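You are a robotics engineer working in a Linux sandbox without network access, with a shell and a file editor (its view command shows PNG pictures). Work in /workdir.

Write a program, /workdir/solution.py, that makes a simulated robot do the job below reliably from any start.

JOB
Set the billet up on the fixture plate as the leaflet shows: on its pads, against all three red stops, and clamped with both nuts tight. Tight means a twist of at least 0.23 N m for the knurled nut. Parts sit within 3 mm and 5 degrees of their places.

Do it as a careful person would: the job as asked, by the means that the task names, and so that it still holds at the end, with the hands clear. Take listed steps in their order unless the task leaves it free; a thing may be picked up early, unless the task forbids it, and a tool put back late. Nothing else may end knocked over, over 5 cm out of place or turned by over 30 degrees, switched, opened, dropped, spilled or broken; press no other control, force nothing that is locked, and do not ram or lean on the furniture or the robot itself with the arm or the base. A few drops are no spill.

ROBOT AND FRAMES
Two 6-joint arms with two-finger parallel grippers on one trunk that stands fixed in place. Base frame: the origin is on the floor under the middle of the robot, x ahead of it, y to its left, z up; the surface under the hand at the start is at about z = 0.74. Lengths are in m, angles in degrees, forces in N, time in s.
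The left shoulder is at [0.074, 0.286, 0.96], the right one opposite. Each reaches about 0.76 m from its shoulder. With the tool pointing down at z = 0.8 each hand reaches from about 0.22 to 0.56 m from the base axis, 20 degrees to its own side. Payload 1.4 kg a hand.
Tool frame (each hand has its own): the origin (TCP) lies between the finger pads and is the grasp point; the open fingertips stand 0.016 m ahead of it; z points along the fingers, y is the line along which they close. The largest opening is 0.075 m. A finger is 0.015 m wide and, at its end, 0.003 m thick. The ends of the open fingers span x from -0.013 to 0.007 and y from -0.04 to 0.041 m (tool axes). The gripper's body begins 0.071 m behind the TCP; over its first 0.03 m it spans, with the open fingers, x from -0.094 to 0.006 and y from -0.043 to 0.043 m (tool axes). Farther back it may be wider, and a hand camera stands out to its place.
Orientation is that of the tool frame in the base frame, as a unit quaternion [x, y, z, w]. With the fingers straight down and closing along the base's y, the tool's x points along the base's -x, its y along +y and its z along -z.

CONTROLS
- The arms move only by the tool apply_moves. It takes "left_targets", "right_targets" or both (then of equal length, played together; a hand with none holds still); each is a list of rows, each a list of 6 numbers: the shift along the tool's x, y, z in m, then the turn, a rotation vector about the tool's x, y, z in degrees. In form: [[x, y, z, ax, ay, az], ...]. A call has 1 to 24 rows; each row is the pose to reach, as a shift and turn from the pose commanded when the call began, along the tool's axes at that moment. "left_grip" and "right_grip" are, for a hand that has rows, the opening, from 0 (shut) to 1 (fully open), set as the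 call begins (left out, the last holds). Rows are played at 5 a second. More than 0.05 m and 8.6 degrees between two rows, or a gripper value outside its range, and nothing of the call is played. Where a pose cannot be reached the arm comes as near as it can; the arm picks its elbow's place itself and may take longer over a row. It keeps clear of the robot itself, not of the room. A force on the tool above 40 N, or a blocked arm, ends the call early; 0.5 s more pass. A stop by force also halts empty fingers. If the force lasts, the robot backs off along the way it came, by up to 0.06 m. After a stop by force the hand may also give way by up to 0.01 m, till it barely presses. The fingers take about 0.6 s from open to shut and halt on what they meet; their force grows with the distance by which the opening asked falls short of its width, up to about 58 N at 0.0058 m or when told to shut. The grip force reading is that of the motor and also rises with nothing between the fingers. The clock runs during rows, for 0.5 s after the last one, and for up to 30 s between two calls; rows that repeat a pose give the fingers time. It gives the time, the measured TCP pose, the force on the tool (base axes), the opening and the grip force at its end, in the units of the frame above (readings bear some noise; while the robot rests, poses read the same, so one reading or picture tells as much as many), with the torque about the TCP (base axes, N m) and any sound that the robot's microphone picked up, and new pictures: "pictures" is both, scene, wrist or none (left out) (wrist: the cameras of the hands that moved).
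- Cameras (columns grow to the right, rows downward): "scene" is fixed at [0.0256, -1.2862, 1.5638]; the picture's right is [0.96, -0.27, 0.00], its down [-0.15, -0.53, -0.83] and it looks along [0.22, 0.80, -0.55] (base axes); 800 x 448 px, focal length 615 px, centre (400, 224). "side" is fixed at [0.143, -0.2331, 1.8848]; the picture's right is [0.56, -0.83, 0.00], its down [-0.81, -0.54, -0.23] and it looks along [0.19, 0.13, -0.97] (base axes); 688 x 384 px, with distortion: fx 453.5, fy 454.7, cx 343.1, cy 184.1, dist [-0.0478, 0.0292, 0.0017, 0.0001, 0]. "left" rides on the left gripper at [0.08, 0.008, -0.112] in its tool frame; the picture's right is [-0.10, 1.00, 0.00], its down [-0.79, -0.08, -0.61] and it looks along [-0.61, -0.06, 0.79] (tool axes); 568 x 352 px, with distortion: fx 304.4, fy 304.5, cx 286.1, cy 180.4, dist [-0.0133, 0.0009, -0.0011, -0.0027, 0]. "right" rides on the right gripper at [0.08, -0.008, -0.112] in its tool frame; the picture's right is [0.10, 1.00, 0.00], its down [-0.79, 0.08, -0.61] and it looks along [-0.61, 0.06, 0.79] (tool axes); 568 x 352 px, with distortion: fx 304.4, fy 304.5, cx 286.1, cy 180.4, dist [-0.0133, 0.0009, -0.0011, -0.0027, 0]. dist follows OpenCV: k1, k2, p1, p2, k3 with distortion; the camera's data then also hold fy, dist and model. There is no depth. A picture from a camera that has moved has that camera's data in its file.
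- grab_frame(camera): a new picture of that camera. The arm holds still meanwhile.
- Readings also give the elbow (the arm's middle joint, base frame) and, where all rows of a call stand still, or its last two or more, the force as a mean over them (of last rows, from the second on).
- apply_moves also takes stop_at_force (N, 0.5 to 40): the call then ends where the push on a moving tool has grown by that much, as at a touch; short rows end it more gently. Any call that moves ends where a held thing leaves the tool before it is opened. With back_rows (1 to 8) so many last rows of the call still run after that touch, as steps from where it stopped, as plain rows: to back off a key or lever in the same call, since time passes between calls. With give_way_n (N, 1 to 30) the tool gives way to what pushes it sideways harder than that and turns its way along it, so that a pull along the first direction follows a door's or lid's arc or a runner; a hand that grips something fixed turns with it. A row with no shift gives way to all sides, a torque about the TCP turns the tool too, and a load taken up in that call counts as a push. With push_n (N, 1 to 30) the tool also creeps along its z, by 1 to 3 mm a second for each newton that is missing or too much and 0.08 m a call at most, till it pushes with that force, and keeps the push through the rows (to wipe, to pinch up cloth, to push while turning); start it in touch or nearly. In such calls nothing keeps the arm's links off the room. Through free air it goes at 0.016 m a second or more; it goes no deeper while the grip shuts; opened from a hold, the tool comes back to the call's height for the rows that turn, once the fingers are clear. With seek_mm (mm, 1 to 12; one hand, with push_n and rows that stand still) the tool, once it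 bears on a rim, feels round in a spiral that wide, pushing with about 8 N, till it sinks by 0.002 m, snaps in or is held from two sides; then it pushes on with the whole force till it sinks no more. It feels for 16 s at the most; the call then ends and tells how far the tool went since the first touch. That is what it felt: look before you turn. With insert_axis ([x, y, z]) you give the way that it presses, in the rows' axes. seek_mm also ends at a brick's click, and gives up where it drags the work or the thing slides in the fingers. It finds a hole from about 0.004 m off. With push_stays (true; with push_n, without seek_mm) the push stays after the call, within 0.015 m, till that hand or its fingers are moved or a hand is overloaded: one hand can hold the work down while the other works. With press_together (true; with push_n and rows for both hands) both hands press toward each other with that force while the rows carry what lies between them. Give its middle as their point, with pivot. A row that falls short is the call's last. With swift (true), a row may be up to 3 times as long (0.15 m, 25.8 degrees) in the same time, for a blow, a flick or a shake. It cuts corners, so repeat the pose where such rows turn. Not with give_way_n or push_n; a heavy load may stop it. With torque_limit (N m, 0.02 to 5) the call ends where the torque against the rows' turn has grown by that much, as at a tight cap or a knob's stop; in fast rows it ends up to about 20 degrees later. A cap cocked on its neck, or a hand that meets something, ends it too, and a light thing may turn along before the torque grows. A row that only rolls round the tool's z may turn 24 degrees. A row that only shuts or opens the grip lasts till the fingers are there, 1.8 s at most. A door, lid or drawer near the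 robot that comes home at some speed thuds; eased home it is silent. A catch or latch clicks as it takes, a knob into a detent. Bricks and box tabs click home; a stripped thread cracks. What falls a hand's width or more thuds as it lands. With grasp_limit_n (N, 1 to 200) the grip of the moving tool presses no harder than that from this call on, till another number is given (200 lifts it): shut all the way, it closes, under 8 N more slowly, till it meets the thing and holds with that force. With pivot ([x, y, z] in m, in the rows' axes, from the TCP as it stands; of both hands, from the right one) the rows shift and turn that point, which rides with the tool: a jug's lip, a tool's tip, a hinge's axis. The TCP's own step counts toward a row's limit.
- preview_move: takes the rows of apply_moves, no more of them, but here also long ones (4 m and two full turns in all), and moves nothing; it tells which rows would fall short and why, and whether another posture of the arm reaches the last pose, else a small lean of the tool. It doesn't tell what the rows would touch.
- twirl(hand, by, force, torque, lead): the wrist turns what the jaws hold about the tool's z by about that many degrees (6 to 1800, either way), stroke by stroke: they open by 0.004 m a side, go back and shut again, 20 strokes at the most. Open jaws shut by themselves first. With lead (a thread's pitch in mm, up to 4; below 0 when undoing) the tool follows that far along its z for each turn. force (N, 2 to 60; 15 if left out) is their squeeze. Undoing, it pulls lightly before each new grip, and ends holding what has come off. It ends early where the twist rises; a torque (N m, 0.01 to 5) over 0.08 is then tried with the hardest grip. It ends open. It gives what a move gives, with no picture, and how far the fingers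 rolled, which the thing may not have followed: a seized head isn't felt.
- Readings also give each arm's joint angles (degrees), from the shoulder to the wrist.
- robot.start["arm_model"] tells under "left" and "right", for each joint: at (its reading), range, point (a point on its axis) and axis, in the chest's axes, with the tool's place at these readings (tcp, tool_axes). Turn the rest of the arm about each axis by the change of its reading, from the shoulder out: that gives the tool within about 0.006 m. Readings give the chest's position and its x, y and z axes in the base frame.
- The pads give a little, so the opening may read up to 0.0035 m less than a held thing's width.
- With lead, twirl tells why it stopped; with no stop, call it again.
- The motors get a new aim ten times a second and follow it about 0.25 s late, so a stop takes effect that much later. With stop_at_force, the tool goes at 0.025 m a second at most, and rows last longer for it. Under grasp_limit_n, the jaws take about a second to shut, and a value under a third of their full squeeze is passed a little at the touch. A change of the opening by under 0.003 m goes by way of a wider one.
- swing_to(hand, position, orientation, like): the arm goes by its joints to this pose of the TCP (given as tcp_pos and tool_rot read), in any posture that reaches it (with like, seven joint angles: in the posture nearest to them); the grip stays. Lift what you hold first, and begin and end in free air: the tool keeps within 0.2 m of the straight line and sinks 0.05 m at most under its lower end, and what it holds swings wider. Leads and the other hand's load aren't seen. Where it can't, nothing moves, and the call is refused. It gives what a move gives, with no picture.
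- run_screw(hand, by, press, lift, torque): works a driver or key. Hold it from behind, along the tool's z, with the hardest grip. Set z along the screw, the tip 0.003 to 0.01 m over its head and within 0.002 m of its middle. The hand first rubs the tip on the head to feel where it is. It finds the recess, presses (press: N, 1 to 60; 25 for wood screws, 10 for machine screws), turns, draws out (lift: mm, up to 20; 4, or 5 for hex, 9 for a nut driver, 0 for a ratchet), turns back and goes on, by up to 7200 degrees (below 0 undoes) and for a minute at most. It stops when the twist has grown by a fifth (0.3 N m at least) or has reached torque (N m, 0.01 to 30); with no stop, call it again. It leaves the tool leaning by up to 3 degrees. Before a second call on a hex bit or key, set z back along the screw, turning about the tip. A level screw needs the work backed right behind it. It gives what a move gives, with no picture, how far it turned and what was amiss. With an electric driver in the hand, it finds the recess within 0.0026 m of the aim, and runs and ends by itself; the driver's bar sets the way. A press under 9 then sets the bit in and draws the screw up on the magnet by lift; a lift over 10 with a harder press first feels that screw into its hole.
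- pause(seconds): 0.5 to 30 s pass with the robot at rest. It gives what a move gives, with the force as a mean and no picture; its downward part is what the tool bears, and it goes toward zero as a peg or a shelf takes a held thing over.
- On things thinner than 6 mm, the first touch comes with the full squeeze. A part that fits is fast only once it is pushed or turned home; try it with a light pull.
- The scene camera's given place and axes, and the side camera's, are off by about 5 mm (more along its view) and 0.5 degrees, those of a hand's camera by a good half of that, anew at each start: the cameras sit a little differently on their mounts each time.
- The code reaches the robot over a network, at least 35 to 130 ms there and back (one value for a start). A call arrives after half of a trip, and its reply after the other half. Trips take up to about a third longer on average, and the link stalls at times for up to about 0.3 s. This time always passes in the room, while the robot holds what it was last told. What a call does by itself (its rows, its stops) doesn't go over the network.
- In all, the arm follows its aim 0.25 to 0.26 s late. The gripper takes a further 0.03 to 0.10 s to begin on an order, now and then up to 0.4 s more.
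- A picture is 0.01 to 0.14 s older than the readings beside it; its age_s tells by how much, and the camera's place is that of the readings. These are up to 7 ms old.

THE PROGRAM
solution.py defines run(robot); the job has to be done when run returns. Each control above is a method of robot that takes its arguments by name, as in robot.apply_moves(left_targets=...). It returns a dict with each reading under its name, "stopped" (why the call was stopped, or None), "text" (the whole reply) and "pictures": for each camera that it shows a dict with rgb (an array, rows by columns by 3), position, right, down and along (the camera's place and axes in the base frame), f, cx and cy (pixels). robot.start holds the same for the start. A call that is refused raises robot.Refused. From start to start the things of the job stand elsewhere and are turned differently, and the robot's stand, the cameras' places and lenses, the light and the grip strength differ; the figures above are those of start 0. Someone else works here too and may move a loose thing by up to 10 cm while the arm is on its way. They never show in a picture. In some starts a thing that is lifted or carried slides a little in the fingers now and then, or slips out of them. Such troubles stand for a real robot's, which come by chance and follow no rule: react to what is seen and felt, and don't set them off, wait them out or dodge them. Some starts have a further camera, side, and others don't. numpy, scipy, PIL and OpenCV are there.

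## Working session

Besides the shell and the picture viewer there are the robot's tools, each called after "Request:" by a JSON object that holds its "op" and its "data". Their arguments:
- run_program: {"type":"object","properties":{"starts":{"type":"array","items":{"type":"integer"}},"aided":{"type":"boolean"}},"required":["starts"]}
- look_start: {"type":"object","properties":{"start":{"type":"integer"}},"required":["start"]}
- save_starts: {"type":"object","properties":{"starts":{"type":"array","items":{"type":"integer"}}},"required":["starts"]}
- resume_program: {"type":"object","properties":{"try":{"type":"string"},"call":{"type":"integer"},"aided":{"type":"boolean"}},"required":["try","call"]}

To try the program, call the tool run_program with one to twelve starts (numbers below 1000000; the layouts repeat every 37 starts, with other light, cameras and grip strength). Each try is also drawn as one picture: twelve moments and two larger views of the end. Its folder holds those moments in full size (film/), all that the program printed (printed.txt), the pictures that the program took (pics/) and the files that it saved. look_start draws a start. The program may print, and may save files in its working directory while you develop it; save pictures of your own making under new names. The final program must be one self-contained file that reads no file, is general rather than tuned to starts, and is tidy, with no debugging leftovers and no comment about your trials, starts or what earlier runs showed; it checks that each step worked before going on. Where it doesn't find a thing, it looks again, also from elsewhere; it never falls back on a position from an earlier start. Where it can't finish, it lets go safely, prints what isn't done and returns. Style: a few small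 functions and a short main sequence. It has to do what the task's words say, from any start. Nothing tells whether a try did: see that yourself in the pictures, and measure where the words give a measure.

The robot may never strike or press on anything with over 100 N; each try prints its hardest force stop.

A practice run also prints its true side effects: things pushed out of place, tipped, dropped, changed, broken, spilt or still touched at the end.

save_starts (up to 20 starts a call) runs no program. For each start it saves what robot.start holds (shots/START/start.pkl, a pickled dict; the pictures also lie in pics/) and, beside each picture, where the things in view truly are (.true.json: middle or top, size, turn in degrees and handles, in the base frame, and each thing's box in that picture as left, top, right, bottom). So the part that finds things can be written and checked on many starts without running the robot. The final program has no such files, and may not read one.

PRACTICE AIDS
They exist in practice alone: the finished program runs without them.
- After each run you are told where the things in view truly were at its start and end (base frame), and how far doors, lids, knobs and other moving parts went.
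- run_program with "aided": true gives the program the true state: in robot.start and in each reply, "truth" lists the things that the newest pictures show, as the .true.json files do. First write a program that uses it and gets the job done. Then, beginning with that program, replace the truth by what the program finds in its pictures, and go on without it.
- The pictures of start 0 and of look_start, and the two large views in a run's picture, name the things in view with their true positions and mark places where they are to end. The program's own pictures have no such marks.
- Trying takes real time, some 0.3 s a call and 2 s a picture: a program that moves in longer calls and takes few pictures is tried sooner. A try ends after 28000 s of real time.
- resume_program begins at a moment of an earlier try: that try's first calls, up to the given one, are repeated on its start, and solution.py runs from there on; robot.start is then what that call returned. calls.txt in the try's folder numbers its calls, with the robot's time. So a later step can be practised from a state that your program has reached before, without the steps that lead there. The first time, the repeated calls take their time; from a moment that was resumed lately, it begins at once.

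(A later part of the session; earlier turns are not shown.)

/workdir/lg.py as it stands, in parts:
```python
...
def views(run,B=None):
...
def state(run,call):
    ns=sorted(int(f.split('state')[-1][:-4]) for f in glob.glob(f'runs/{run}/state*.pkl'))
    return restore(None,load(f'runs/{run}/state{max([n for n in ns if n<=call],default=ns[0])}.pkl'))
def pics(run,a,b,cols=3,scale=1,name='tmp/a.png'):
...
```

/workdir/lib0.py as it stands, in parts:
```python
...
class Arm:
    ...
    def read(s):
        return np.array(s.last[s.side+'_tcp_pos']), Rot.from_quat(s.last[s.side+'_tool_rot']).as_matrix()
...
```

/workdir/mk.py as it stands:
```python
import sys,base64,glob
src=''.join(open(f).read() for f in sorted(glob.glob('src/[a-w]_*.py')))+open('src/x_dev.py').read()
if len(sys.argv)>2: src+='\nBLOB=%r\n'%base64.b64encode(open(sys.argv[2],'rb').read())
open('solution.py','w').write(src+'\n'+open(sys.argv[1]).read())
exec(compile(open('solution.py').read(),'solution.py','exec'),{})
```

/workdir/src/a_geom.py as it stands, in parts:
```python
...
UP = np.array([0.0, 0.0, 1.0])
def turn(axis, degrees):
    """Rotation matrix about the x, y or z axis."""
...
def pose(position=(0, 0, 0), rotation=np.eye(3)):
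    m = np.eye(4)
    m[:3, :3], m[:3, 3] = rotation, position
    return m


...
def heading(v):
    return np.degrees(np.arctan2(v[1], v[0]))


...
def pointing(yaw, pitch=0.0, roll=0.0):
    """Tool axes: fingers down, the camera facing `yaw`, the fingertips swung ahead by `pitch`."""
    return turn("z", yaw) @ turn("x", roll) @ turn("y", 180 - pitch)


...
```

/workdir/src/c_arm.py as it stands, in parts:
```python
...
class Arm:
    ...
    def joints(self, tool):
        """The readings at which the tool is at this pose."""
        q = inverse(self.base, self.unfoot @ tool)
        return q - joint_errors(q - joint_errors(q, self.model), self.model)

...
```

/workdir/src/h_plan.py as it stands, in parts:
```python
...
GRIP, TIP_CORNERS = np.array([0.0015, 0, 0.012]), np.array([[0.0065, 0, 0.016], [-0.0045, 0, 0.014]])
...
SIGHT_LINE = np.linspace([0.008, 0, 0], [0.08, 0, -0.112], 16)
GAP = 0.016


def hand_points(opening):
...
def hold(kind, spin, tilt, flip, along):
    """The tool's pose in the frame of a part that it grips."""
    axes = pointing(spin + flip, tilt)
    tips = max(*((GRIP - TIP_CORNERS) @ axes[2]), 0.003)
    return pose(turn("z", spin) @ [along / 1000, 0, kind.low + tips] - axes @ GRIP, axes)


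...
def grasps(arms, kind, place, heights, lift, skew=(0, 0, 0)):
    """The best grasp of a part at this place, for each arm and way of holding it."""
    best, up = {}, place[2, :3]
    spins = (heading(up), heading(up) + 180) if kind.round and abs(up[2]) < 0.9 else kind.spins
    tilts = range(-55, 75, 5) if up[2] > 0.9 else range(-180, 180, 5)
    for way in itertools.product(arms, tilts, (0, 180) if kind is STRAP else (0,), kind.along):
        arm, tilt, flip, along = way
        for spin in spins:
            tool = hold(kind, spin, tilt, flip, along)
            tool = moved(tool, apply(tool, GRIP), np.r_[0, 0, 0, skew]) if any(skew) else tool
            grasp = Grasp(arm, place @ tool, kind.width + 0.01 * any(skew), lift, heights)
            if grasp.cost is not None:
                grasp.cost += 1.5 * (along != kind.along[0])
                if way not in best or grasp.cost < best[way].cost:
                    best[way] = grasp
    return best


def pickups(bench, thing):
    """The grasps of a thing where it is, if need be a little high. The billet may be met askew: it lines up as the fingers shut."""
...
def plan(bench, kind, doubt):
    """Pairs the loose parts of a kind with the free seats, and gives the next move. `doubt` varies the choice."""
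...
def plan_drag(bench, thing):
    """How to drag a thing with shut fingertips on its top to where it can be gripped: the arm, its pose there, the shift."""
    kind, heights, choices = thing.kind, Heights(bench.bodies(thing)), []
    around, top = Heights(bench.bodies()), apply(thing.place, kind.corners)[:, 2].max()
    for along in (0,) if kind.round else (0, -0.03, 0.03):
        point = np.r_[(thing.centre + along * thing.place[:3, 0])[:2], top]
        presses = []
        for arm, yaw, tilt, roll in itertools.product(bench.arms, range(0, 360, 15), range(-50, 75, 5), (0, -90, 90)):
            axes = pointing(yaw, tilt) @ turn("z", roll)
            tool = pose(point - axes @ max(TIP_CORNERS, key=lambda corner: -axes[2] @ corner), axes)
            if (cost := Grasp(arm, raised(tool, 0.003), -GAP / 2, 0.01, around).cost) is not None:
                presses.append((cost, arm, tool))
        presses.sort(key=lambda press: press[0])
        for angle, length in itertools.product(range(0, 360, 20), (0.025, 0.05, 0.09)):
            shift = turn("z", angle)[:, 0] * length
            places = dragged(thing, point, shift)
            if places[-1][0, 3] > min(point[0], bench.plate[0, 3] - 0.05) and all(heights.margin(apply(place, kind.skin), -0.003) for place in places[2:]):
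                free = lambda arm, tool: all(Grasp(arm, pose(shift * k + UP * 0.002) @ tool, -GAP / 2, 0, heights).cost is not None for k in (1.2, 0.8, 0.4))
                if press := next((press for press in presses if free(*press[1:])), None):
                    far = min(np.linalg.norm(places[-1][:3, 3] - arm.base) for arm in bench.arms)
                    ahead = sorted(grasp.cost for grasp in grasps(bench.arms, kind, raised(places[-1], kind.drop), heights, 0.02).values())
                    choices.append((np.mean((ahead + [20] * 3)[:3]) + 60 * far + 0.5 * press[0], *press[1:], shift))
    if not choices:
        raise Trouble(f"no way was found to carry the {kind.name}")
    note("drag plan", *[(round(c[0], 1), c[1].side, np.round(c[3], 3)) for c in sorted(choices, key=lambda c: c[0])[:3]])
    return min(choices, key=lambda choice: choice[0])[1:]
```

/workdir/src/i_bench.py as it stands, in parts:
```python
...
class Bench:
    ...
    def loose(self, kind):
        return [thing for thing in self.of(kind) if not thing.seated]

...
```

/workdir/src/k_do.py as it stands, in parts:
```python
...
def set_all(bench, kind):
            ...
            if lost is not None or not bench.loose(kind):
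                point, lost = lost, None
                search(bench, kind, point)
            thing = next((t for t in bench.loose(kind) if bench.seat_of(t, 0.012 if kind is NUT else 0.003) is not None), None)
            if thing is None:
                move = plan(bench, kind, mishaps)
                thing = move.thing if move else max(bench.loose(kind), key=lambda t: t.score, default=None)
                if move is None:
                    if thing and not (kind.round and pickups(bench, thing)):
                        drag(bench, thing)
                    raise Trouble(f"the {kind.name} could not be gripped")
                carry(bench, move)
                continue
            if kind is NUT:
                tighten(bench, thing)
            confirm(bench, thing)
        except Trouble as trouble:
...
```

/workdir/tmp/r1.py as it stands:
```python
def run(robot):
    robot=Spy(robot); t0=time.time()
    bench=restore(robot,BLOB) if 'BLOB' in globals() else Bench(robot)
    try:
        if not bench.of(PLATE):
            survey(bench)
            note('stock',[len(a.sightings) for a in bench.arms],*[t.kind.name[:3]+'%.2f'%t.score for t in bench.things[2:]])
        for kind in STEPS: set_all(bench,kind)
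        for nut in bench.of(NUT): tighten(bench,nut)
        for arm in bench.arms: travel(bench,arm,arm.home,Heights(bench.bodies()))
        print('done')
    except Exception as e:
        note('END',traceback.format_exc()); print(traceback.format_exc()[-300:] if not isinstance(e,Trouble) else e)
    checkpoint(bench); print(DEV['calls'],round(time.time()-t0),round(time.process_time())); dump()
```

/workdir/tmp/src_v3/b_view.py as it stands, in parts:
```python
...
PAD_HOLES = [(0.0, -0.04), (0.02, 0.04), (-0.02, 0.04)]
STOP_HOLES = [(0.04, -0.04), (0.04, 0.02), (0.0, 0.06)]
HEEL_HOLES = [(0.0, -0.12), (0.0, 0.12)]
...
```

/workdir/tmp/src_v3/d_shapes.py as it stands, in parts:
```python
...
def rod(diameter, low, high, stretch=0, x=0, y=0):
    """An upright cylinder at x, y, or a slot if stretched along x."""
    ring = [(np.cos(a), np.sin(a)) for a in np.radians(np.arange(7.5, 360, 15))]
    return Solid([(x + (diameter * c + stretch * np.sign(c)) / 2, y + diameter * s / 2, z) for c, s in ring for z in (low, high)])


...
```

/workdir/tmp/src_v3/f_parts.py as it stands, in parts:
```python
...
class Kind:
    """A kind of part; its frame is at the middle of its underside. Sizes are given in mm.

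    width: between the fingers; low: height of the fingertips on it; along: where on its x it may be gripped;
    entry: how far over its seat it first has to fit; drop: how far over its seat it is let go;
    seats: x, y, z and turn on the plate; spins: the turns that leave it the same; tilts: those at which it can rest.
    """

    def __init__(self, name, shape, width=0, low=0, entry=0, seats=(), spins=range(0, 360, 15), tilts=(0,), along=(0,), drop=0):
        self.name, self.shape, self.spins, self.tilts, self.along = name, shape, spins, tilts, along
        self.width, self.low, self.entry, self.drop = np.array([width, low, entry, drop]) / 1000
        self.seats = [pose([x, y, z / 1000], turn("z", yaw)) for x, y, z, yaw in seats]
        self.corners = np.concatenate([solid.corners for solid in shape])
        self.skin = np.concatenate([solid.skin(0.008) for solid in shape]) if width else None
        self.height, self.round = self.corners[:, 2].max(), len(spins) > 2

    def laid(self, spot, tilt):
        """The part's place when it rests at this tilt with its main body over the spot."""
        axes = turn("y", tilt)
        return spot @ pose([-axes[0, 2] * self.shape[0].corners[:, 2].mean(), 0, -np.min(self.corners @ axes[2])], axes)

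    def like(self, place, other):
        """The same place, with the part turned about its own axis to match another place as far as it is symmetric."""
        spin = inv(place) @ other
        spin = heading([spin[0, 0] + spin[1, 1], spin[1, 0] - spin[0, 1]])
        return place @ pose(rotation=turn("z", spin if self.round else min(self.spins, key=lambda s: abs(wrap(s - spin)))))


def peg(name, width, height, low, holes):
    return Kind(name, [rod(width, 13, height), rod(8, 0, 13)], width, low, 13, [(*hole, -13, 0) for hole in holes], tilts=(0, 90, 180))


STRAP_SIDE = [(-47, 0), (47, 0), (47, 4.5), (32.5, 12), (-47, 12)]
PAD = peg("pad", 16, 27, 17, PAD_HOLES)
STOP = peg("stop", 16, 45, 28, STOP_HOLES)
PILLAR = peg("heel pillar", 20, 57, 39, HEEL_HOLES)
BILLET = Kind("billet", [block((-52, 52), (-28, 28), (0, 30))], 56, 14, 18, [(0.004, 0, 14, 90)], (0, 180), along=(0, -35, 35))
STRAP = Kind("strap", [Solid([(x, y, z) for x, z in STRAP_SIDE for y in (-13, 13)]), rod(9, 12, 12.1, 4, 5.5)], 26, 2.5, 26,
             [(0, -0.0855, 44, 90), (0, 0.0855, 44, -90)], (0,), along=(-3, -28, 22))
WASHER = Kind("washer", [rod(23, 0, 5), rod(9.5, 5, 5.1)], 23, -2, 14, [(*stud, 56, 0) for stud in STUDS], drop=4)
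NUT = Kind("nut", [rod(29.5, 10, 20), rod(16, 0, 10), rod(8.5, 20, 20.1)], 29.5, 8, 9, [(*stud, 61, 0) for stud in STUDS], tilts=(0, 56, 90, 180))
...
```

```bash
cd /workdir && grep -v checkpoint runs/028_start23/notes.txt | cut -c1-190 | head -50; python - <<'E'
exec(open('lg.py').read())
V,N=views('028_start23'); print(list(V))
pics('028_start23',384,430,3,0.8)
E
```

```text
392 refine [1.02 0.78] [-0.1  1.  -0.1]
392 drag plan (49.4, 'left', array([-0.09,  0.  ,  0.  ])) (53.4, 'left', array([-0.05,  0.  ,  0.  ])) (65.1, 'left', array([-0.025,  0.   ,  0.   ]))
398 drag 0 [ 6. -2. -1.] [-1.  0.  3.] [([0.763, 0.086, 0.769], 72.0), ([0.52, -0.22, 0.78], 169.0)]
399 drag 0.3 [-18.  -2.  -2.] [ 3. -1.  1.] [([0.753, 0.086, 0.768], 73.0), ([0.52, -0.22, 0.78], 169.0)]
400 drag 0.6 [-45.   2.  -7.] [ 5. -1.  2.] [([0.75, 0.085, 0.75], 93.0), ([0.52, -0.22, 0.78], 169.0)]
401 drag 0.9 [-71.   1.  -7.] [ 5. -2. -1.] [([0.75, 0.085, 0.75], 93.0), ([0.52, -0.22, 0.78], 169.0)]
402 drag 1.2 [-100.    0.   -7.] [ 5. -2. -1.] [([0.75, 0.085, 0.75], 93.0), ([0.52, -0.22, 0.78], 169.0)]
404 TROUBLE the heel pillar could not be gripped
415 search 3 [(0.78, array([0.749, 0.081, 0.75 ]), 0.0)]
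426 search 7 [(0.76, array([0.749, 0.081, 0.75 ]), 0.0)]
488 search all [(0.76, array([0.749, 0.081, 0.75 ]), 0.0)]
492 refine [1.08 1.11] [-0.7  0.1  0.1]
492 TROUBLE no way was found to carry the heel pillar
502 search 3 [(0.81, array([0.749, 0.081, 0.75 ]), 0.0)]
506 refine [1.13 1.1 ] [-0.3 -0.4  0. ]
506 TROUBLE no way was found to carry the heel pillar
516 search 3 [(0.8, array([0.749, 0.081, 0.75 ]), 0.0)]
527 search 7 [(0.81, array([0.749, 0.081, 0.75 ]), 0.0)]
531 refine [1.13 1.13] [-0.4 -1.1 -0. ]
531 TROUBLE no way was found to carry the heel pillar
541 search 3 [(0.82, array([0.748, 0.081, 0.75 ]), 0.0)]
545 refine [1.09 1.11] [ 0.  -0.2  0.1]
545 TROUBLE no way was found to carry the heel pillar
545 END Traceback (most recent call last):
  File "solution.py", line 1536, in run
    for kind in STEPS: set_all(bench,kind)
                       ~~~~~~~^^^^^^^^^^^^
  File "solution.py", line 1429, in set_all
    raise Trouble(f"a {kind.name} is not in its place")
<run_path>.Trouble: a heel pillar is not in its place

[388, 392, 407, 411, 415, 418, 420, 424, 426, 432, 434, 436, 438, 440, 442, 444, 446, 448, 450, 452, 454, 456, 458, 461, 463, 465, 467, 469, 471, 473, 475, 477, 479, 481, 483, 485, 487, 490, 492, 495, 499, 502, 504, 506, 509, 513, 516, 518, 520, 524, 527, 529, 531, 534, 538, 541, 543, 545]
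```

View /workdir/tmp/a.png

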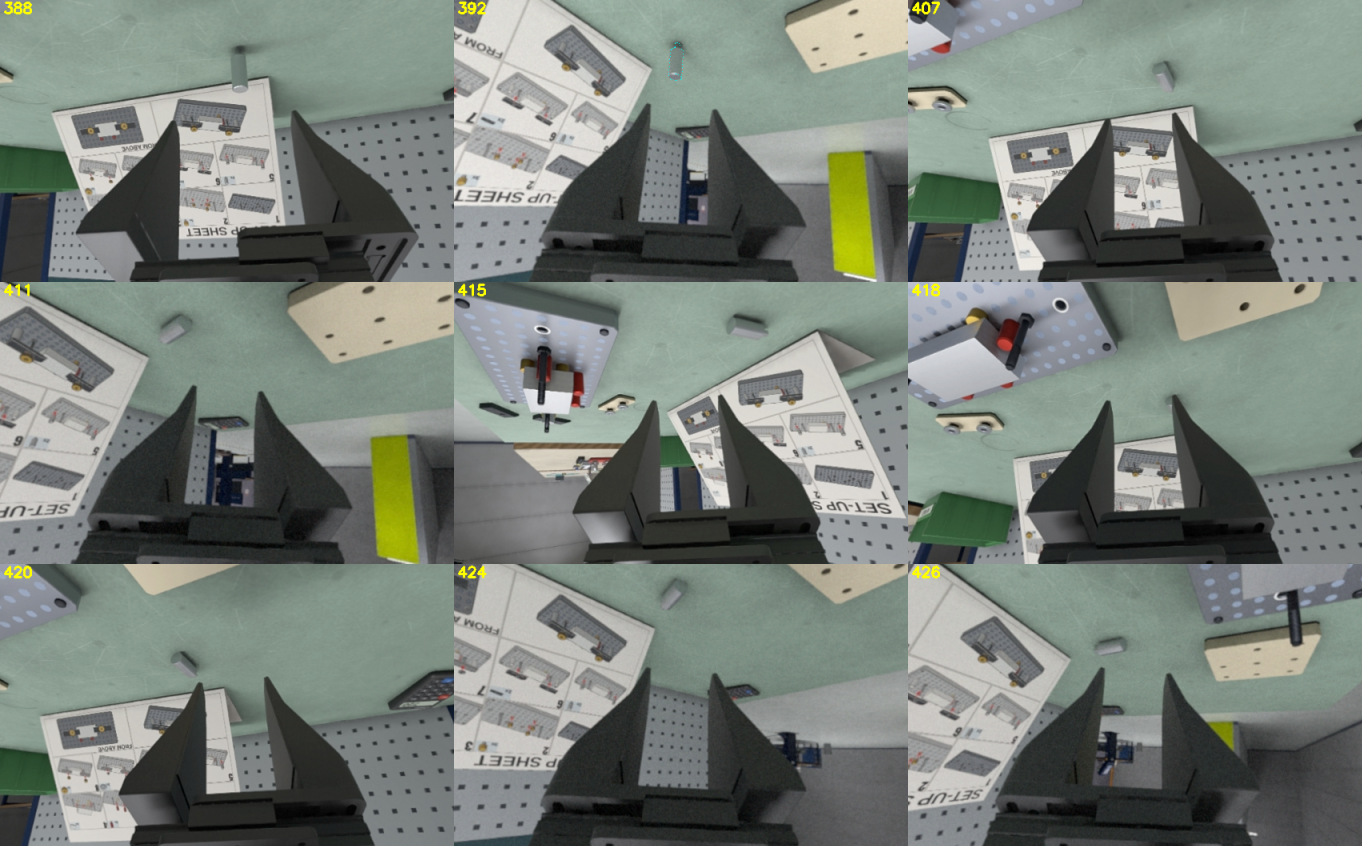

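```bash
cd /workdir && cat > tmp/ed.py <<'E'
def sub(f,a,b,n=1):
    f='src/'+f; s=open(f).read(); assert s.count(a)>=1,(f,a); open(f,'w').write(s.replace(a,b) if n==0 else s.replace(a,b,n))
E
python - <<'E'
exec(open('tmp/ed.py').read())
sub('h_plan.py','''    return pose(turn("z", spin) @ [along / 1000, 0, kind.low + tips] - axes @ GRIP, axes)''','''    offset = (UP if kind.round else turn("z", spin)[:, 0]) * along / 1000
    return pose(offset + UP * (kind.low + tips) - axes @ GRIP, axes)''')
sub('h_plan.py','''    spins = (heading(up), heading(up) + 180) if kind.round and abs(up[2]) < 0.9 else kind.spins
    tilts = range(-55, 75, 5) if up[2] > 0.9 else range(-180, 180, 5)
    for way in itertools.product(arms, tilts, (0, 180) if kind is STRAP else (0,), kind.along):
        arm, tilt, flip, along = way
        for spin in spins:
''','''    tilts = TILTS if up[2] > 0.9 else range(-180, 180, 5)
    for way in itertools.product(arms, tilts, (0, 180) if kind is STRAP else (0,), kind.along):
        arm, tilt, flip, along = way
        spins = (heading(up), heading(up) + 180) if kind.round and abs(up[2]) < 0.9 else kind.spins
        if kind.round and tilt >= 60 and up[2] > 0.9:
            spins = round(heading((place[:3, 3] - arm.base) @ place[:3, :3])) + np.arange(-45, 46, 3)
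        for spin in spins:
''')
sub('h_plan.py','''GAP = 0.016
''','''GAP = 0.016
TILTS = *range(-55, 65, 5), 62, 64, 65, 66, 68, 70
''')
sub('f_parts.py','''low: height of the fingertips on it; along: where on its x it may be gripped;''','''low: height of the fingertips on it; along: where along its length it may be gripped;''')
sub('f_parts.py','''def peg(name, width, height, low, holes):
    return Kind(name, [rod(width, 13, height), rod(8, 0, 13)], width, low, 13, [(*hole, -13, 0) for hole in holes], tilts=(0, 90, 180))''','''def peg(name, width, height, low, holes, along):
    return Kind(name, [rod(width, 13, height), rod(8, 0, 13)], width, low, 13, [(*hole, -13, 0) for hole in holes], tilts=(0, 90, 180), along=along)''')
sub('f_parts.py','17, PAD_HOLES)','17, PAD_HOLES, (0,))')
sub('f_parts.py','28, STOP_HOLES)','28, STOP_HOLES, (0, 7))')
sub('f_parts.py','39, HEEL_HOLES)','39, HEEL_HOLES, (0, 8))')
sub('h_plan.py','''        for arm, yaw, tilt, roll in itertools.product(bench.arms, range(0, 360, 15), range(-50, 75, 5), (0, -90, 90)):
            axes = pointing(yaw, tilt) @ turn("z", roll)
''','''        for arm, yaw, tilt in itertools.product(bench.arms, range(0, 360, 15), TILTS):
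            axes = pointing(yaw, tilt)
''')
sub('h_plan.py','''    for along in (0,) if kind.round else (0, -0.03, 0.03):''','''    for along in (0, -0.03, 0.03):''')
sub('k_do.py','''                    if thing and not (kind.round and pickups(bench, thing)):''','''                    if thing and (not kind.round or kind in (NUT, WASHER)):''')
E
cat > tmp/d23.py <<'E'
exec(open('lg.py').read())
B=state('027_start23',386)
t=B.loose(PILLAR)[0]; p0=t.place.copy()
for d in ([0,0],[.002,0],[-.002,0],[0,.002],[0,-.002],[.004,0],[.002,.004]):
    t.place=pose([*d,0])@p0
    t0=time.time(); m=plan(B,PILLAR,0); print(d,m and m.arm.joints(t.place@m.pick),time.time()-t0)
E
python - < tmp/d23.py
```

```text
plan heel pillar left (68, 0, 8) 12.3 21.4 direct
[0, 0] [-21.46  83.63  33.39  -3.67 -20.93  -8.87] 10.612669229507446
plan heel pillar left (68, 0, 8) 19.9 29.0 direct
[0.002, 0] [-20.69  83.02  34.8   -5.02 -17.45  -7.27] 8.55423903465271
plan heel pillar left (68, 0, 8) 11.7 20.7 direct
[-0.002, 0] [-21.53  82.53  35.65  -4.83 -21.    -8.91] 8.878020286560059
plan heel pillar left (68, 0, 8) 12.1 21.1 direct
[0, 0.002] [-21.28  83.18  34.33  -4.19 -20.77  -8.79] 10.600648403167725
plan heel pillar left (68, 0, 8) 12.7 21.7 direct
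[0, -0.002] [-21.64  84.1   32.39  -3.13 -21.1   -8.95] 9.44532322883606
plan heel pillar left (68, 0, 8) 20.7 29.7 direct
[0.004, 0] [-20.62  84.17  32.42  -3.81 -17.39  -7.24] 12.62931752204895
plan heel pillar left (68, 0, 8) 12.5 21.5 direct
[0.002, 0.004] [-21.03  83.87  32.91  -3.5  -20.54  -8.68] 9.059648752212524
```

```bash
cd /workdir && python mk.py tmp/r1.py runs/027_start23/state384.pkl
```

```text
(no output)
```

Request:
{"op": "resume_program", "data": {"try": "runs/027_start23", "call": 384, "aided": true}}

```text
start 23: the program ran to its end; ended at 2000 s after 524 calls; force stops 0; side effects: none; picture: runs/029_start23/film.png
truly, at the start (base frame, m): rest pad middle [0.43, 0.289, 0.753], turned 137.0 degrees; rest pad middle [0.399, 0.236, 0.753], turned -58.0 degrees; rest pad middle [0.381, 0.184, 0.753], turned 17.0 degrees; stop pin middle [0.401, 0.119, 0.762], turned 83.0 degrees; stop pin middle [0.425, -0.161, 0.762], turned 2.0 degrees; stop pin middle [0.502, 0.08, 0.762], turned -156.0 degrees; heel pillar middle [0.762, 0.086, 0.769], turned 72.0 degrees; heel pillar middle [0.387, -0.104, 0.769], turned -116.0 degrees; flat billet middle [0.651, -0.076, 0.755], turned -53.0 degrees; strap clamp middle [0.521, -0.439, 0.746], turned 145.0 degrees; clamp washer middle [0.664, -0.236, 0.76], turned -109.0 degrees; strap clamp middle [0.416, -0.381, 0.746], turned 115.0 degrees; clamp washer middle [0.645, -0.289, 0.76], turned -109.0 degrees; knurled nut middle [0.53, -0.281, 0.75], turned 162.0 degrees; knurled nut middle [0.515, -0.358, 0.75], turned -31.0 degrees; locator rack middle [0.54, 0.19, 0.75], turned -90.0 degrees
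truly, at the end (base frame, m): rest pad middle [0.5, -0.06, 0.764], turned 1.0 degrees; stop pin middle [0.561, -0.14, 0.774], turned 54.0 degrees; stop pin middle [0.52, -0.039, 0.774], turned -118.0 degrees; stop pin middle [0.561, -0.08, 0.774], turned -171.0 degrees; heel pillar middle [0.52, 0.02, 0.78], turned 39.0 degrees; heel pillar middle [0.52, -0.22, 0.779], turned 169.0 degrees; flat billet middle [0.525, -0.099, 0.793], turned -91.0 degrees; strap clamp middle [0.52, -0.185, 0.814], turned -90.0 degrees; clamp washer middle [0.519, -0.18, 0.822], turned -110.0 degrees; strap clamp middle [0.52, -0.015, 0.814], turned 90.0 degrees; clamp washer middle [0.52, -0.02, 0.822], turned -79.0 degrees; knurled nut middle [0.52, -0.18, 0.835], turned -105.0 degrees; knurled nut middle [0.52, -0.02, 0.835], turned 9.0 degrees
done
908 639 44
```

```bash
cd /workdir && python mk.py tmp/r1.py
```

```text
(no output)
```

Request:
{"op": "run_program", "data": {"starts": [28,6,7,11,12,15,16,18,19], "aided": true}}

```text
start 28: the program ran to its end; ended at 2053 s after 932 calls; force stops 0; side effects: none; picture: runs/030_start28/film.png
truly, at the start (base frame, m): rest pad middle [0.526, 0.267, 0.753], turned -166.0 degrees; rest pad middle [0.571, 0.215, 0.76], turned 104.0 degrees; rest pad middle [0.505, 0.177, 0.753], turned 37.0 degrees; stop pin middle [0.458, 0.39, 0.762], turned -151.0 degrees; stop pin middle [0.406, 0.045, 0.762], turned -36.0 degrees; stop pin middle [0.424, 0.204, 0.762], turned -78.0 degrees; heel pillar middle [0.468, 0.206, 0.769], turned -4.0 degrees; heel pillar middle [0.436, 0.105, 0.769], turned -177.0 degrees; flat billet middle [0.674, -0.026, 0.755], turned 78.0 degrees; strap clamp middle [0.384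, -0.335, 0.746], turned 115.0 degrees; clamp washer middle [0.697, -0.302, 0.76], turned -126.0 degrees; strap clamp middle [0.506, -0.383, 0.746], turned -57.0 degrees; clamp washer middle [0.664, -0.347, 0.76], turned -126.0 degrees; knurled nut middle [0.516, -0.275, 0.75], turned -136.0 degrees; knurled nut middle [0.627, -0.431, 0.75], turned 112.0 degrees
truly, at the end (base frame, m): rest pad middle [0.52, -0.09, 0.764], turned 135.0 degrees; rest pad middle [0.54, -0.01, 0.764], turned 133.0 degrees; rest pad middle [0.5, -0.01, 0.764], turned -38.0 degrees; stop pin middle [0.52, 0.011, 0.774], turned 116.0 degrees; stop pin middle [0.56, -0.09, 0.774], turned -67.0 degrees; stop pin middle [0.561, -0.03, 0.774], turned -95.0 degrees; heel pillar middle [0.52, 0.07, 0.78], turned 86.0 degrees; heel pillar middle [0.52, -0.17, 0.78], turned -144.0 degrees; flat billet middle [0.525, -0.049, 0.793], turned 89.0 degrees; strap clamp middle [0.519, -0.134, 0.814], turned -90.0 degrees; clamp washer middle [0.52, 0.03, 0.822], turned -98.0 degrees; strap clamp middle [0.521, 0.036, 0.814], turned 91.0 degrees; clamp washer middle [0.52, -0.13, 0.822], turned -111.0 degrees; knurled nut middle [0.52, -0.13, 0.835], turned -84.0 degrees; knurled nut middle [0.52, 0.03, 0.835], turned 126.0 degrees
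done
932 1388 128

start 6: the program ran to its end; ended at 1240 s after 565 calls; force stops 0; side effects: none; picture: runs/030_start6/film.png
truly, at the start (base frame, m): rest pad middle [0.461, 0.247, 0.753], turned -91.0 degrees; rest pad middle [0.186, 0.227, 0.753], turned -68.0 degrees; rest pad middle [0.184, 0.112, 0.753], turned -124.0 degrees; stop pin middle [0.51, 0.333, 0.762], turned 90.0 degrees; stop pin middle [0.446, 0.183, 0.762], turned 37.0 degrees; stop pin middle [0.351, 0.111, 0.762], turned 119.0 degrees; heel pillar middle [0.526, 0.181, 0.769], turned -12.0 degrees; heel pillar middle [0.207, 0.344, 0.769], turned 154.0 degrees; flat billet middle [0.475, 0.105, 0.755], turned -13.0 degrees; strap clamp middle [0.222, -0.176, 0.746], turned -80.0 degrees; clamp washer middle [0.459, -0.325, 0.76], turned -70.0 degrees; strap clamp middle [0.261, -0.296, 0.746], turned 101.0 degrees; clamp washer middle [0.478, -0.377, 0.76], turned -70.0 degrees; knurled nut middle [0.45, -0.074, 0.75], turned -146.0 degrees; knurled nut middle [0.355, -0.409, 0.75], turned 15.0 degrees; locator rack middle [0.34, 0.24, 0.75], turned -90.0 degrees
truly, at the end (base frame, m): rest pad middle [0.3, -0.01, 0.765], turned -165.0 degrees; rest pad middle [0.34, -0.01, 0.765], turned -52.0 degrees; rest pad middle [0.32, -0.09, 0.765], turned -93.0 degrees; stop pin middle [0.361, -0.03, 0.774], turned 45.0 degrees; stop pin middle [0.361, -0.09, 0.774], turned 23.0 degrees; stop pin middle [0.32, 0.011, 0.774], turned 167.0 degrees; heel pillar middle [0.32, -0.17, 0.78], turned -71.0 degrees; heel pillar middle [0.32, 0.07, 0.78], turned 80.0 degrees; flat billet middle [0.325, -0.049, 0.793], turned -90.0 degrees; strap clamp middle [0.223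, -0.177, 0.746], turned -81.0 degrees; clamp washer middle [0.459, -0.325, 0.76], turned -70.0 degrees; strap clamp middle [0.321, -0.136, 0.814], turned -90.0 degrees; clamp washer middle [0.478, -0.377, 0.76], turned -70.0 degrees; knurled nut middle [0.45, -0.074, 0.75], turned -146.0 degrees; knurled nut middle [0.355, -0.409, 0.75], turned 15.0 degrees; washer stand middle [0.469, -0.351, 0.751], turned -70.0 degrees
a strap is not in its place
565 941 186

start 7: the program ran to its end; ended at 1738 s after 811 calls; force stops 0; side effects: none; picture: runs/030_start7/film.png
truly, at the start (base frame, m): rest pad middle [0.209, 0.132, 0.753], turned -158.0 degrees; rest pad middle [0.292, 0.149, 0.761], turned -92.0 degrees; rest pad middle [0.244, 0.023, 0.753], turned 10.0 degrees; stop pin middle [0.296, 0.029, 0.762], turned 171.0 degrees; stop pin middle [0.188, 0.04, 0.762], turned 137.0 degrees; stop pin middle [0.437, -0.017, 0.762], turned 132.0 degrees; heel pillar middle [0.459, 0.065, 0.769], turned 152.0 degrees; heel pillar middle [0.512, -0.001, 0.769], turned 174.0 degrees; flat billet middle [0.469, -0.236, 0.755], turned 66.0 degrees; strap clamp middle [0.28, -0.355, 0.746], turned -47.0 degrees; clamp washer middle [0.454, -0.366, 0.76], turned -95.0 degrees; strap clamp middle [0.226, -0.462, 0.746], turned -28.0 degrees; clamp washer middle [0.449, -0.422, 0.76], turned -95.0 degrees; knurled nut middle [0.355, -0.479, 0.75], turned -135.0 degrees; knurled nut middle [0.325, -0.608, 0.75], turned -11.0 degrees; locator rack middle [0.342, 0.148, 0.75], turned -92.0 degrees
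truly, at the end (base frame, m): rest pad middle [0.34, -0.11, 0.764], turned -173.0 degrees; rest pad middle [0.3, -0.11, 0.764], turned -152.0 degrees; rest pad middle [0.32, -0.19, 0.764], turned -20.0 degrees; stop pin middle [0.36, -0.19, 0.774], turned 126.0 degrees; stop pin middle [0.32, -0.089, 0.774], turned -135.0 degrees; stop pin middle [0.361, -0.13, 0.774], turned 116.0 degrees; heel pillar middle [0.32, -0.03, 0.779], turned 91.0 degrees; heel pillar middle [0.32, -0.27, 0.779], turned -141.0 degrees; flat billet middle [0.325, -0.149, 0.793], turned 89.0 degrees; strap clamp middle [0.319, -0.235, 0.814], turned -89.0 degrees; clamp washer middle [0.321, -0.07, 0.822], turned -33.0 degrees; strap clamp middle [0.32, -0.063, 0.814], turned 92.0 degrees; clamp washer middle [0.319, -0.23, 0.822], turned -64.0 degrees; knurled nut middle [0.32, -0.07, 0.835], turned -56.0 degrees; knurled nut middle [0.32, -0.23, 0.835], turned 53.0 degrees; washer stand middle [0.449, -0.393, 0.751], turned -95.0 degrees
done
811 1215 124

start 11: the program ran to its end; ended at 884 s after 409 calls; force stops 0; side effects: none; picture: runs/030_start11/film.png
truly, at the start (base frame, m): rest pad middle [0.35, 0.314, 0.753], turned 166.0 degrees; rest pad middle [0.429, 0.293, 0.761], turned -78.0 degrees; rest pad middle [0.289, 0.249, 0.753], turned 113.0 degrees; stop pin middle [0.603, 0.148, 0.762], turned -24.0 degrees; stop pin middle [0.319, 0.125, 0.762], turned -99.0 degrees; stop pin middle [0.436, 0.193, 0.762], turned 163.0 degrees; heel pillar middle [0.303, 0.084, 0.769], turned -137.0 degrees; heel pillar middle [0.645, 0.107, 0.769], turned 101.0 degrees; flat billet middle [0.607, -0.031, 0.755], turned 35.0 degrees; strap clamp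 middle [0.308, -0.321, 0.746], turned -75.0 degrees; clamp washer middle [0.584, -0.234, 0.76], turned -108.0 degrees; strap clamp middle [0.479, -0.375, 0.746], turned 56.0 degrees; clamp washer middle [0.566, -0.287, 0.76], turned -108.0 degrees; knurled nut middle [0.507, -0.152, 0.75], turned 82.0 degrees; knurled nut middle [0.434, -0.209, 0.75], turned 47.0 degrees; locator rack middle [0.478, 0.303, 0.75], turned -78.0 degrees
truly, at the end (base frame, m): rest pad middle [0.42, -0.04, 0.765], turned 76.0 degrees; rest pad middle [0.44, 0.04, 0.765], turned -109.0 degrees; rest pad middle [0.285, 0.153, 0.753], turned -121.0 degrees; stop pin middle [0.603, 0.148, 0.762], turned -24.0 degrees; stop pin middle [0.319, 0.125, 0.762], turned -99.0 degrees; stop pin middle [0.436, 0.193, 0.762], turned 163.0 degrees; heel pillar middle [0.303, 0.084, 0.769], turned -137.0 degrees; heel pillar middle [0.645, 0.107, 0.769], turned 101.0 degrees; flat billet middle [0.607, -0.031, 0.755], turned 35.0 degrees; strap clamp middle [0.308, -0.321, 0.746], turned -75.0 degrees; clamp washer middle [0.584, -0.234, 0.76], turned -108.0 degrees; strap clamp middle [0.479, -0.375, 0.746], turned 56.0 degrees; clamp washer middle [0.566, -0.287, 0.76], turned -108.0 degrees; knurled nut middle [0.507, -0.152, 0.75], turned 82.0 degrees; knurled nut middle [0.434, -0.209, 0.75], turned 47.0 degrees; locator rack middle [0.478, 0.303, 0.75], turned -78.0 degrees
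a pad is not in its place
409 782 184

start 12: the program ran to its end; ended at 1830 s after 844 calls; force stops 0; side effects: none; picture: runs/030_start12/film.png
truly, at the start (base frame, m): rest pad middle [0.325, 0.342, 0.753], turned 87.0 degrees; rest pad middle [0.312, 0.134, 0.753], turned -28.0 degrees; rest pad middle [0.369, 0.185, 0.753], turned -54.0 degrees; stop pin middle [0.67, 0.31, 0.762], turned 71.0 degrees; stop pin middle [0.517, 0.452, 0.762], turned 94.0 degrees; stop pin middle [0.293, 0.224, 0.762], turned 106.0 degrees; heel pillar middle [0.566, 0.243, 0.769], turned 17.0 degrees; heel pillar middle [0.523, 0.082, 0.769], turned -77.0 degrees; flat billet middle [0.62, 0.034, 0.755], turned 68.0 degrees; strap clamp middle [0.352, -0.223, 0.746], turned 38.0 degrees; clamp washer middle [0.656, -0.27, 0.76], turned -125.0 degrees; strap clamp middle [0.334, -0.378, 0.746], turned -168.0 degrees; clamp washer middle [0.625, -0.316, 0.76], turned -125.0 degrees; knurled nut middle [0.553, -0.173, 0.75], turned 91.0 degrees; knurled nut middle [0.552, -0.386, 0.75], turned -8.0 degrees; locator rack middle [0.44, 0.29, 0.75], turned -90.0 degrees
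truly, at the end (base frame, m): rest pad middle [0.4, 0.04, 0.764], turned 12.0 degrees; rest pad middle [0.42, -0.04, 0.764], turned 31.0 degrees; rest pad middle [0.44, 0.04, 0.764], turned -23.0 degrees; stop pin middle [0.461, -0.04, 0.774], turned 27.0 degrees; stop pin middle [0.46, 0.02, 0.774], turned 46.0 degrees; stop pin middle [0.42, 0.06, 0.774], turned 63.0 degrees; heel pillar middle [0.42, 0.12, 0.779], turned -58.0 degrees; heel pillar middle [0.42, -0.12, 0.78], turned -121.0 degrees; flat billet middle [0.425, 0.0, 0.793], turned 91.0 degrees; strap clamp middle [0.421, 0.087, 0.814], turned 90.0 degrees; clamp washer middle [0.42, -0.08, 0.822], turned -98.0 degrees; strap clamp middle [0.421, -0.087, 0.814], turned -91.0 degrees; clamp washer middle [0.42, 0.08, 0.822], turned -80.0 degrees; knurled nut middle [0.42, 0.08, 0.835], turned 53.0 degrees; knurled nut middle [0.42, -0.08, 0.835], turned 115.0 degrees; locator rack middle [0.44, 0.29, 0.75], turned -90.0 degrees
done
844 1286 129

start 15: the program ran to its end; ended at 1888 s after 844 calls; force stops 0; side effects: none; picture: runs/030_start15/film.png
truly, at the start (base frame, m): rest pad middle [0.256, 0.276, 0.753], turned 99.0 degrees; rest pad middle [0.25, 0.142, 0.753], turned -82.0 degrees; rest pad middle [0.264, 0.069, 0.753], turned -6.0 degrees; stop pin middle [0.295, 0.301, 0.762], turned 42.0 degrees; stop pin middle [0.523, 0.05, 0.762], turned -24.0 degrees; stop pin middle [0.268, -0.061, 0.762], turned -39.0 degrees; heel pillar middle [0.495, 0.15, 0.769], turned -132.0 degrees; heel pillar middle [0.232, 0.032, 0.769], turned -167.0 degrees; flat billet middle [0.524, -0.081, 0.755], turned 124.0 degrees; strap clamp middle [0.299, -0.406, 0.746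], turned -120.0 degrees; clamp washer middle [0.528, -0.35, 0.76], turned -118.0 degrees; strap clamp middle [0.408, -0.309, 0.746], turned 153.0 degrees; clamp washer middle [0.502, -0.399, 0.76], turned -118.0 degrees; knurled nut middle [0.514, -0.24, 0.75], turned 175.0 degrees; knurled nut middle [0.41, -0.437, 0.75], turned 8.0 degrees; locator rack middle [0.39, 0.19, 0.75], turned -90.0 degrees
truly, at the end (base frame, m): rest pad middle [0.35, -0.06, 0.764], turned -22.0 degrees; rest pad middle [0.39, -0.06, 0.764], turned -142.0 degrees; rest pad middle [0.37, -0.14, 0.764], turned -37.0 degrees; stop pin middle [0.37, -0.039, 0.774], turned -81.0 degrees; stop pin middle [0.411, -0.08, 0.774], turned -41.0 degrees; stop pin middle [0.41, -0.14, 0.774], turned -55.0 degrees; heel pillar middle [0.37, 0.02, 0.78], turned 153.0 degrees; heel pillar middle [0.37, -0.22, 0.779], turned 102.0 degrees; flat billet middle [0.374, -0.099, 0.793], turned -91.0 degrees; strap clamp middle [0.371, -0.015, 0.814], turned 90.0 degrees; clamp washer middle [0.37, -0.02, 0.822], turned -60.0 degrees; strap clamp middle [0.37, -0.187, 0.814], turned -89.0 degrees; clamp washer middle [0.369, -0.18, 0.822], turned -90.0 degrees; knurled nut middle [0.37, -0.02, 0.835], turned -133.0 degrees; knurled nut middle [0.37, -0.18, 0.835], turned 58.0 degrees; washer stand middle [0.513, -0.375, 0.751], turned -117.0 degrees
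done
844 1319 149

start 16: the program ran to its end; ended at 1703 s after 796 calls; force stops 0; side effects: none; picture: runs/030_start16/film.png
truly, at the start (base frame, m): rest pad middle [0.239, 0.299, 0.753], turned -32.0 degrees; rest pad middle [0.25, 0.141, 0.753], turned -47.0 degrees; rest pad middle [0.286, 0.129, 0.753], turned 13.0 degrees; stop pin middle [0.253, 0.214, 0.762], turned -101.0 degrees; stop pin middle [0.238, 0.103, 0.762], turned 49.0 degrees; stop pin middle [0.406, 0.067, 0.762], turned 65.0 degrees; heel pillar middle [0.466, 0.075, 0.769], turned 81.0 degrees; heel pillar middle [0.586, 0.126, 0.769], turned 36.0 degrees; flat billet middle [0.533, -0.265, 0.755], turned 87.0 degrees; strap clamp middle [0.258, -0.476, 0.746], turned 77.0 degrees; clamp washer middle [0.555, -0.387, 0.76], turned -85.0 degrees; strap clamp middle [0.318, -0.377, 0.746], turned -99.0 degrees; clamp washer middle [0.56, -0.443, 0.76], turned -85.0 degrees; knurled nut middle [0.374, -0.27, 0.75], turned -158.0 degrees; knurled nut middle [0.417, -0.334, 0.75], turned 104.0 degrees; locator rack middle [0.39, 0.19, 0.75], turned -90.0 degrees
truly, at the end (base frame, m): rest pad middle [0.35, -0.06, 0.764], turned -107.0 degrees; rest pad middle [0.37, -0.14, 0.764], turned -47.0 degrees; rest pad middle [0.39, -0.06, 0.764], turned 12.0 degrees; stop pin middle [0.37, -0.039, 0.774], turned -145.0 degrees; stop pin middle [0.411, -0.08, 0.774], turned 36.0 degrees; stop pin middle [0.411, -0.14, 0.774], turned 54.0 degrees; heel pillar middle [0.37, -0.22, 0.78], turned 109.0 degrees; heel pillar middle [0.37, 0.02, 0.78], turned -39.0 degrees; flat billet middle [0.375, -0.099, 0.793], turned 90.0 degrees; strap clamp middle [0.37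, -0.186, 0.814], turned -89.0 degrees; clamp washer middle [0.37, -0.181, 0.822], turned -55.0 degrees; strap clamp middle [0.371, -0.015, 0.814], turned 91.0 degrees; clamp washer middle [0.37, -0.021, 0.822], turned -25.0 degrees; knurled nut middle [0.37, -0.18, 0.835], turned -6.0 degrees; knurled nut middle [0.37, -0.02, 0.835], turned 157.0 degrees; locator rack middle [0.39, 0.19, 0.75], turned -90.0 degrees
done
796 1193 120

start 18: the program ran to its end; ended at 1914 s after 870 calls; force stops 0; side effects: none; picture: runs/030_start18/film.png
truly, at the start (base frame, m): rest pad middle [0.264, 0.184, 0.753], turned -179.0 degrees; rest pad middle [0.305, 0.187, 0.753], turned 113.0 degrees; rest pad middle [0.252, 0.095, 0.753], turned -172.0 degrees; stop pin middle [0.48, 0.142, 0.762], turned 176.0 degrees; stop pin middle [0.462, -0.039, 0.762], turned -29.0 degrees; stop pin middle [0.565, 0.097, 0.762], turned -174.0 degrees; heel pillar middle [0.51, 0.068, 0.769], turned 106.0 degrees; heel pillar middle [0.521, 0.141, 0.769], turned -150.0 degrees; flat billet middle [0.55, -0.106, 0.755], turned -117.0 degrees; strap clamp middle [0.292, -0.229, 0.746], turned -45.0 degrees; clamp washer middle [0.569, -0.235, 0.76], turned -113.0 degrees; strap clamp middle [0.314, -0.39, 0.746], turned -107.0 degrees; clamp washer middle [0.547, -0.287, 0.76], turned -113.0 degrees; knurled nut middle [0.388, -0.218, 0.75], turned -51.0 degrees; knurled nut middle [0.397, -0.319, 0.75], turned -32.0 degrees; locator rack middle [0.39, 0.29, 0.75], turned -90.0 degrees
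truly, at the end (base frame, m): rest pad middle [0.39, 0.04, 0.764], turned 165.0 degrees; rest pad middle [0.35, 0.04, 0.764], turned -8.0 degrees; rest pad middle [0.37, -0.04, 0.764], turned -173.0 degrees; stop pin middle [0.411, 0.02, 0.774], turned 145.0 degrees; stop pin middle [0.37, 0.061, 0.774], turned 27.0 degrees; stop pin middle [0.41, -0.04, 0.774], turned 156.0 degrees; heel pillar middle [0.37, -0.12, 0.779], turned 60.0 degrees; heel pillar middle [0.37, 0.12, 0.78], turned 134.0 degrees; flat billet middle [0.375, 0.001, 0.793], turned -91.0 degrees; strap clamp middle [0.37, 0.086, 0.814], turned 90.0 degrees; clamp washer middle [0.37, 0.08, 0.822], turned -69.0 degrees; strap clamp middle [0.37, -0.087, 0.814], turned -89.0 degrees; clamp washer middle [0.369, -0.08, 0.822], turned -66.0 degrees; knurled nut middle [0.37, 0.08, 0.835], turned 24.0 degrees; knurled nut middle [0.37, -0.08, 0.835], turned 10.0 degrees; locator rack middle [0.39, 0.29, 0.75], turned -90.0 degrees
done
870 1307 131

start 19: the program ran to its end; ended at 1805 s after 807 calls; force stops 0; side effects: none; picture: runs/030_start19/film.png
truly, at the start (base frame, m): rest pad middle [0.364, 0.316, 0.753], turned 11.0 degrees; rest pad middle [0.34, 0.19, 0.761], turned -90.0 degrees; rest pad middle [0.243, 0.026, 0.753], turned -55.0 degrees; stop pin middle [0.248, -0.172, 0.762], turned -107.0 degrees; stop pin middle [0.57, 0.175, 0.762], turned 36.0 degrees; stop pin middle [0.434, 0.085, 0.762], turned 124.0 degrees; heel pillar middle [0.516, 0.205, 0.769], turned 156.0 degrees; heel pillar middle [0.519, 0.055, 0.769], turned 149.0 degrees; flat billet middle [0.548, -0.083, 0.755], turned 30.0 degrees; strap clamp middle [0.306, -0.513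, 0.746], turned -103.0 degrees; clamp washer middle [0.576, -0.359, 0.76], turned -72.0 degrees; strap clamp middle [0.299, -0.381, 0.746], turned 49.0 degrees; clamp washer middle [0.593, -0.412, 0.76], turned -72.0 degrees; knurled nut middle [0.484, -0.201, 0.75], turned -162.0 degrees; knurled nut middle [0.34, -0.282, 0.75], turned 104.0 degrees; locator rack middle [0.39, 0.19, 0.75], turned -90.0 degrees
truly, at the end (base frame, m): rest pad middle [0.39, -0.06, 0.764], turned -33.0 degrees; rest pad middle [0.35, -0.06, 0.764], turned -166.0 degrees; rest pad middle [0.37, -0.14, 0.764], turned -55.0 degrees; stop pin middle [0.41, -0.14, 0.774], turned -122.0 degrees; stop pin middle [0.411, -0.08, 0.774], turned 8.0 degrees; stop pin middle [0.37, -0.039, 0.774], turned 98.0 degrees; heel pillar middle [0.37, 0.02, 0.779], turned 81.0 degrees; heel pillar middle [0.37, -0.22, 0.779], turned 179.0 degrees; flat billet middle [0.375, -0.099, 0.793], turned 89.0 degrees; strap clamp middle [0.371, -0.015, 0.814], turned 90.0 degrees; strap clamp middle [0.369, -0.186, 0.814], turned -90.0 degrees; clamp washer middle [0.37, -0.02, 0.822], turned -11.0 degrees; knurled nut middle [0.37, -0.02, 0.835], turned -132.0 degrees; knurled nut middle [0.37, -0.18, 0.835], turned -159.0 degrees; locator rack middle [0.39, 0.19, 0.75], turned -90.0 degrees; washer stand middle [0.582, -0.384, 0.751], turned -71.0 degrees
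done
807 1250 126
```

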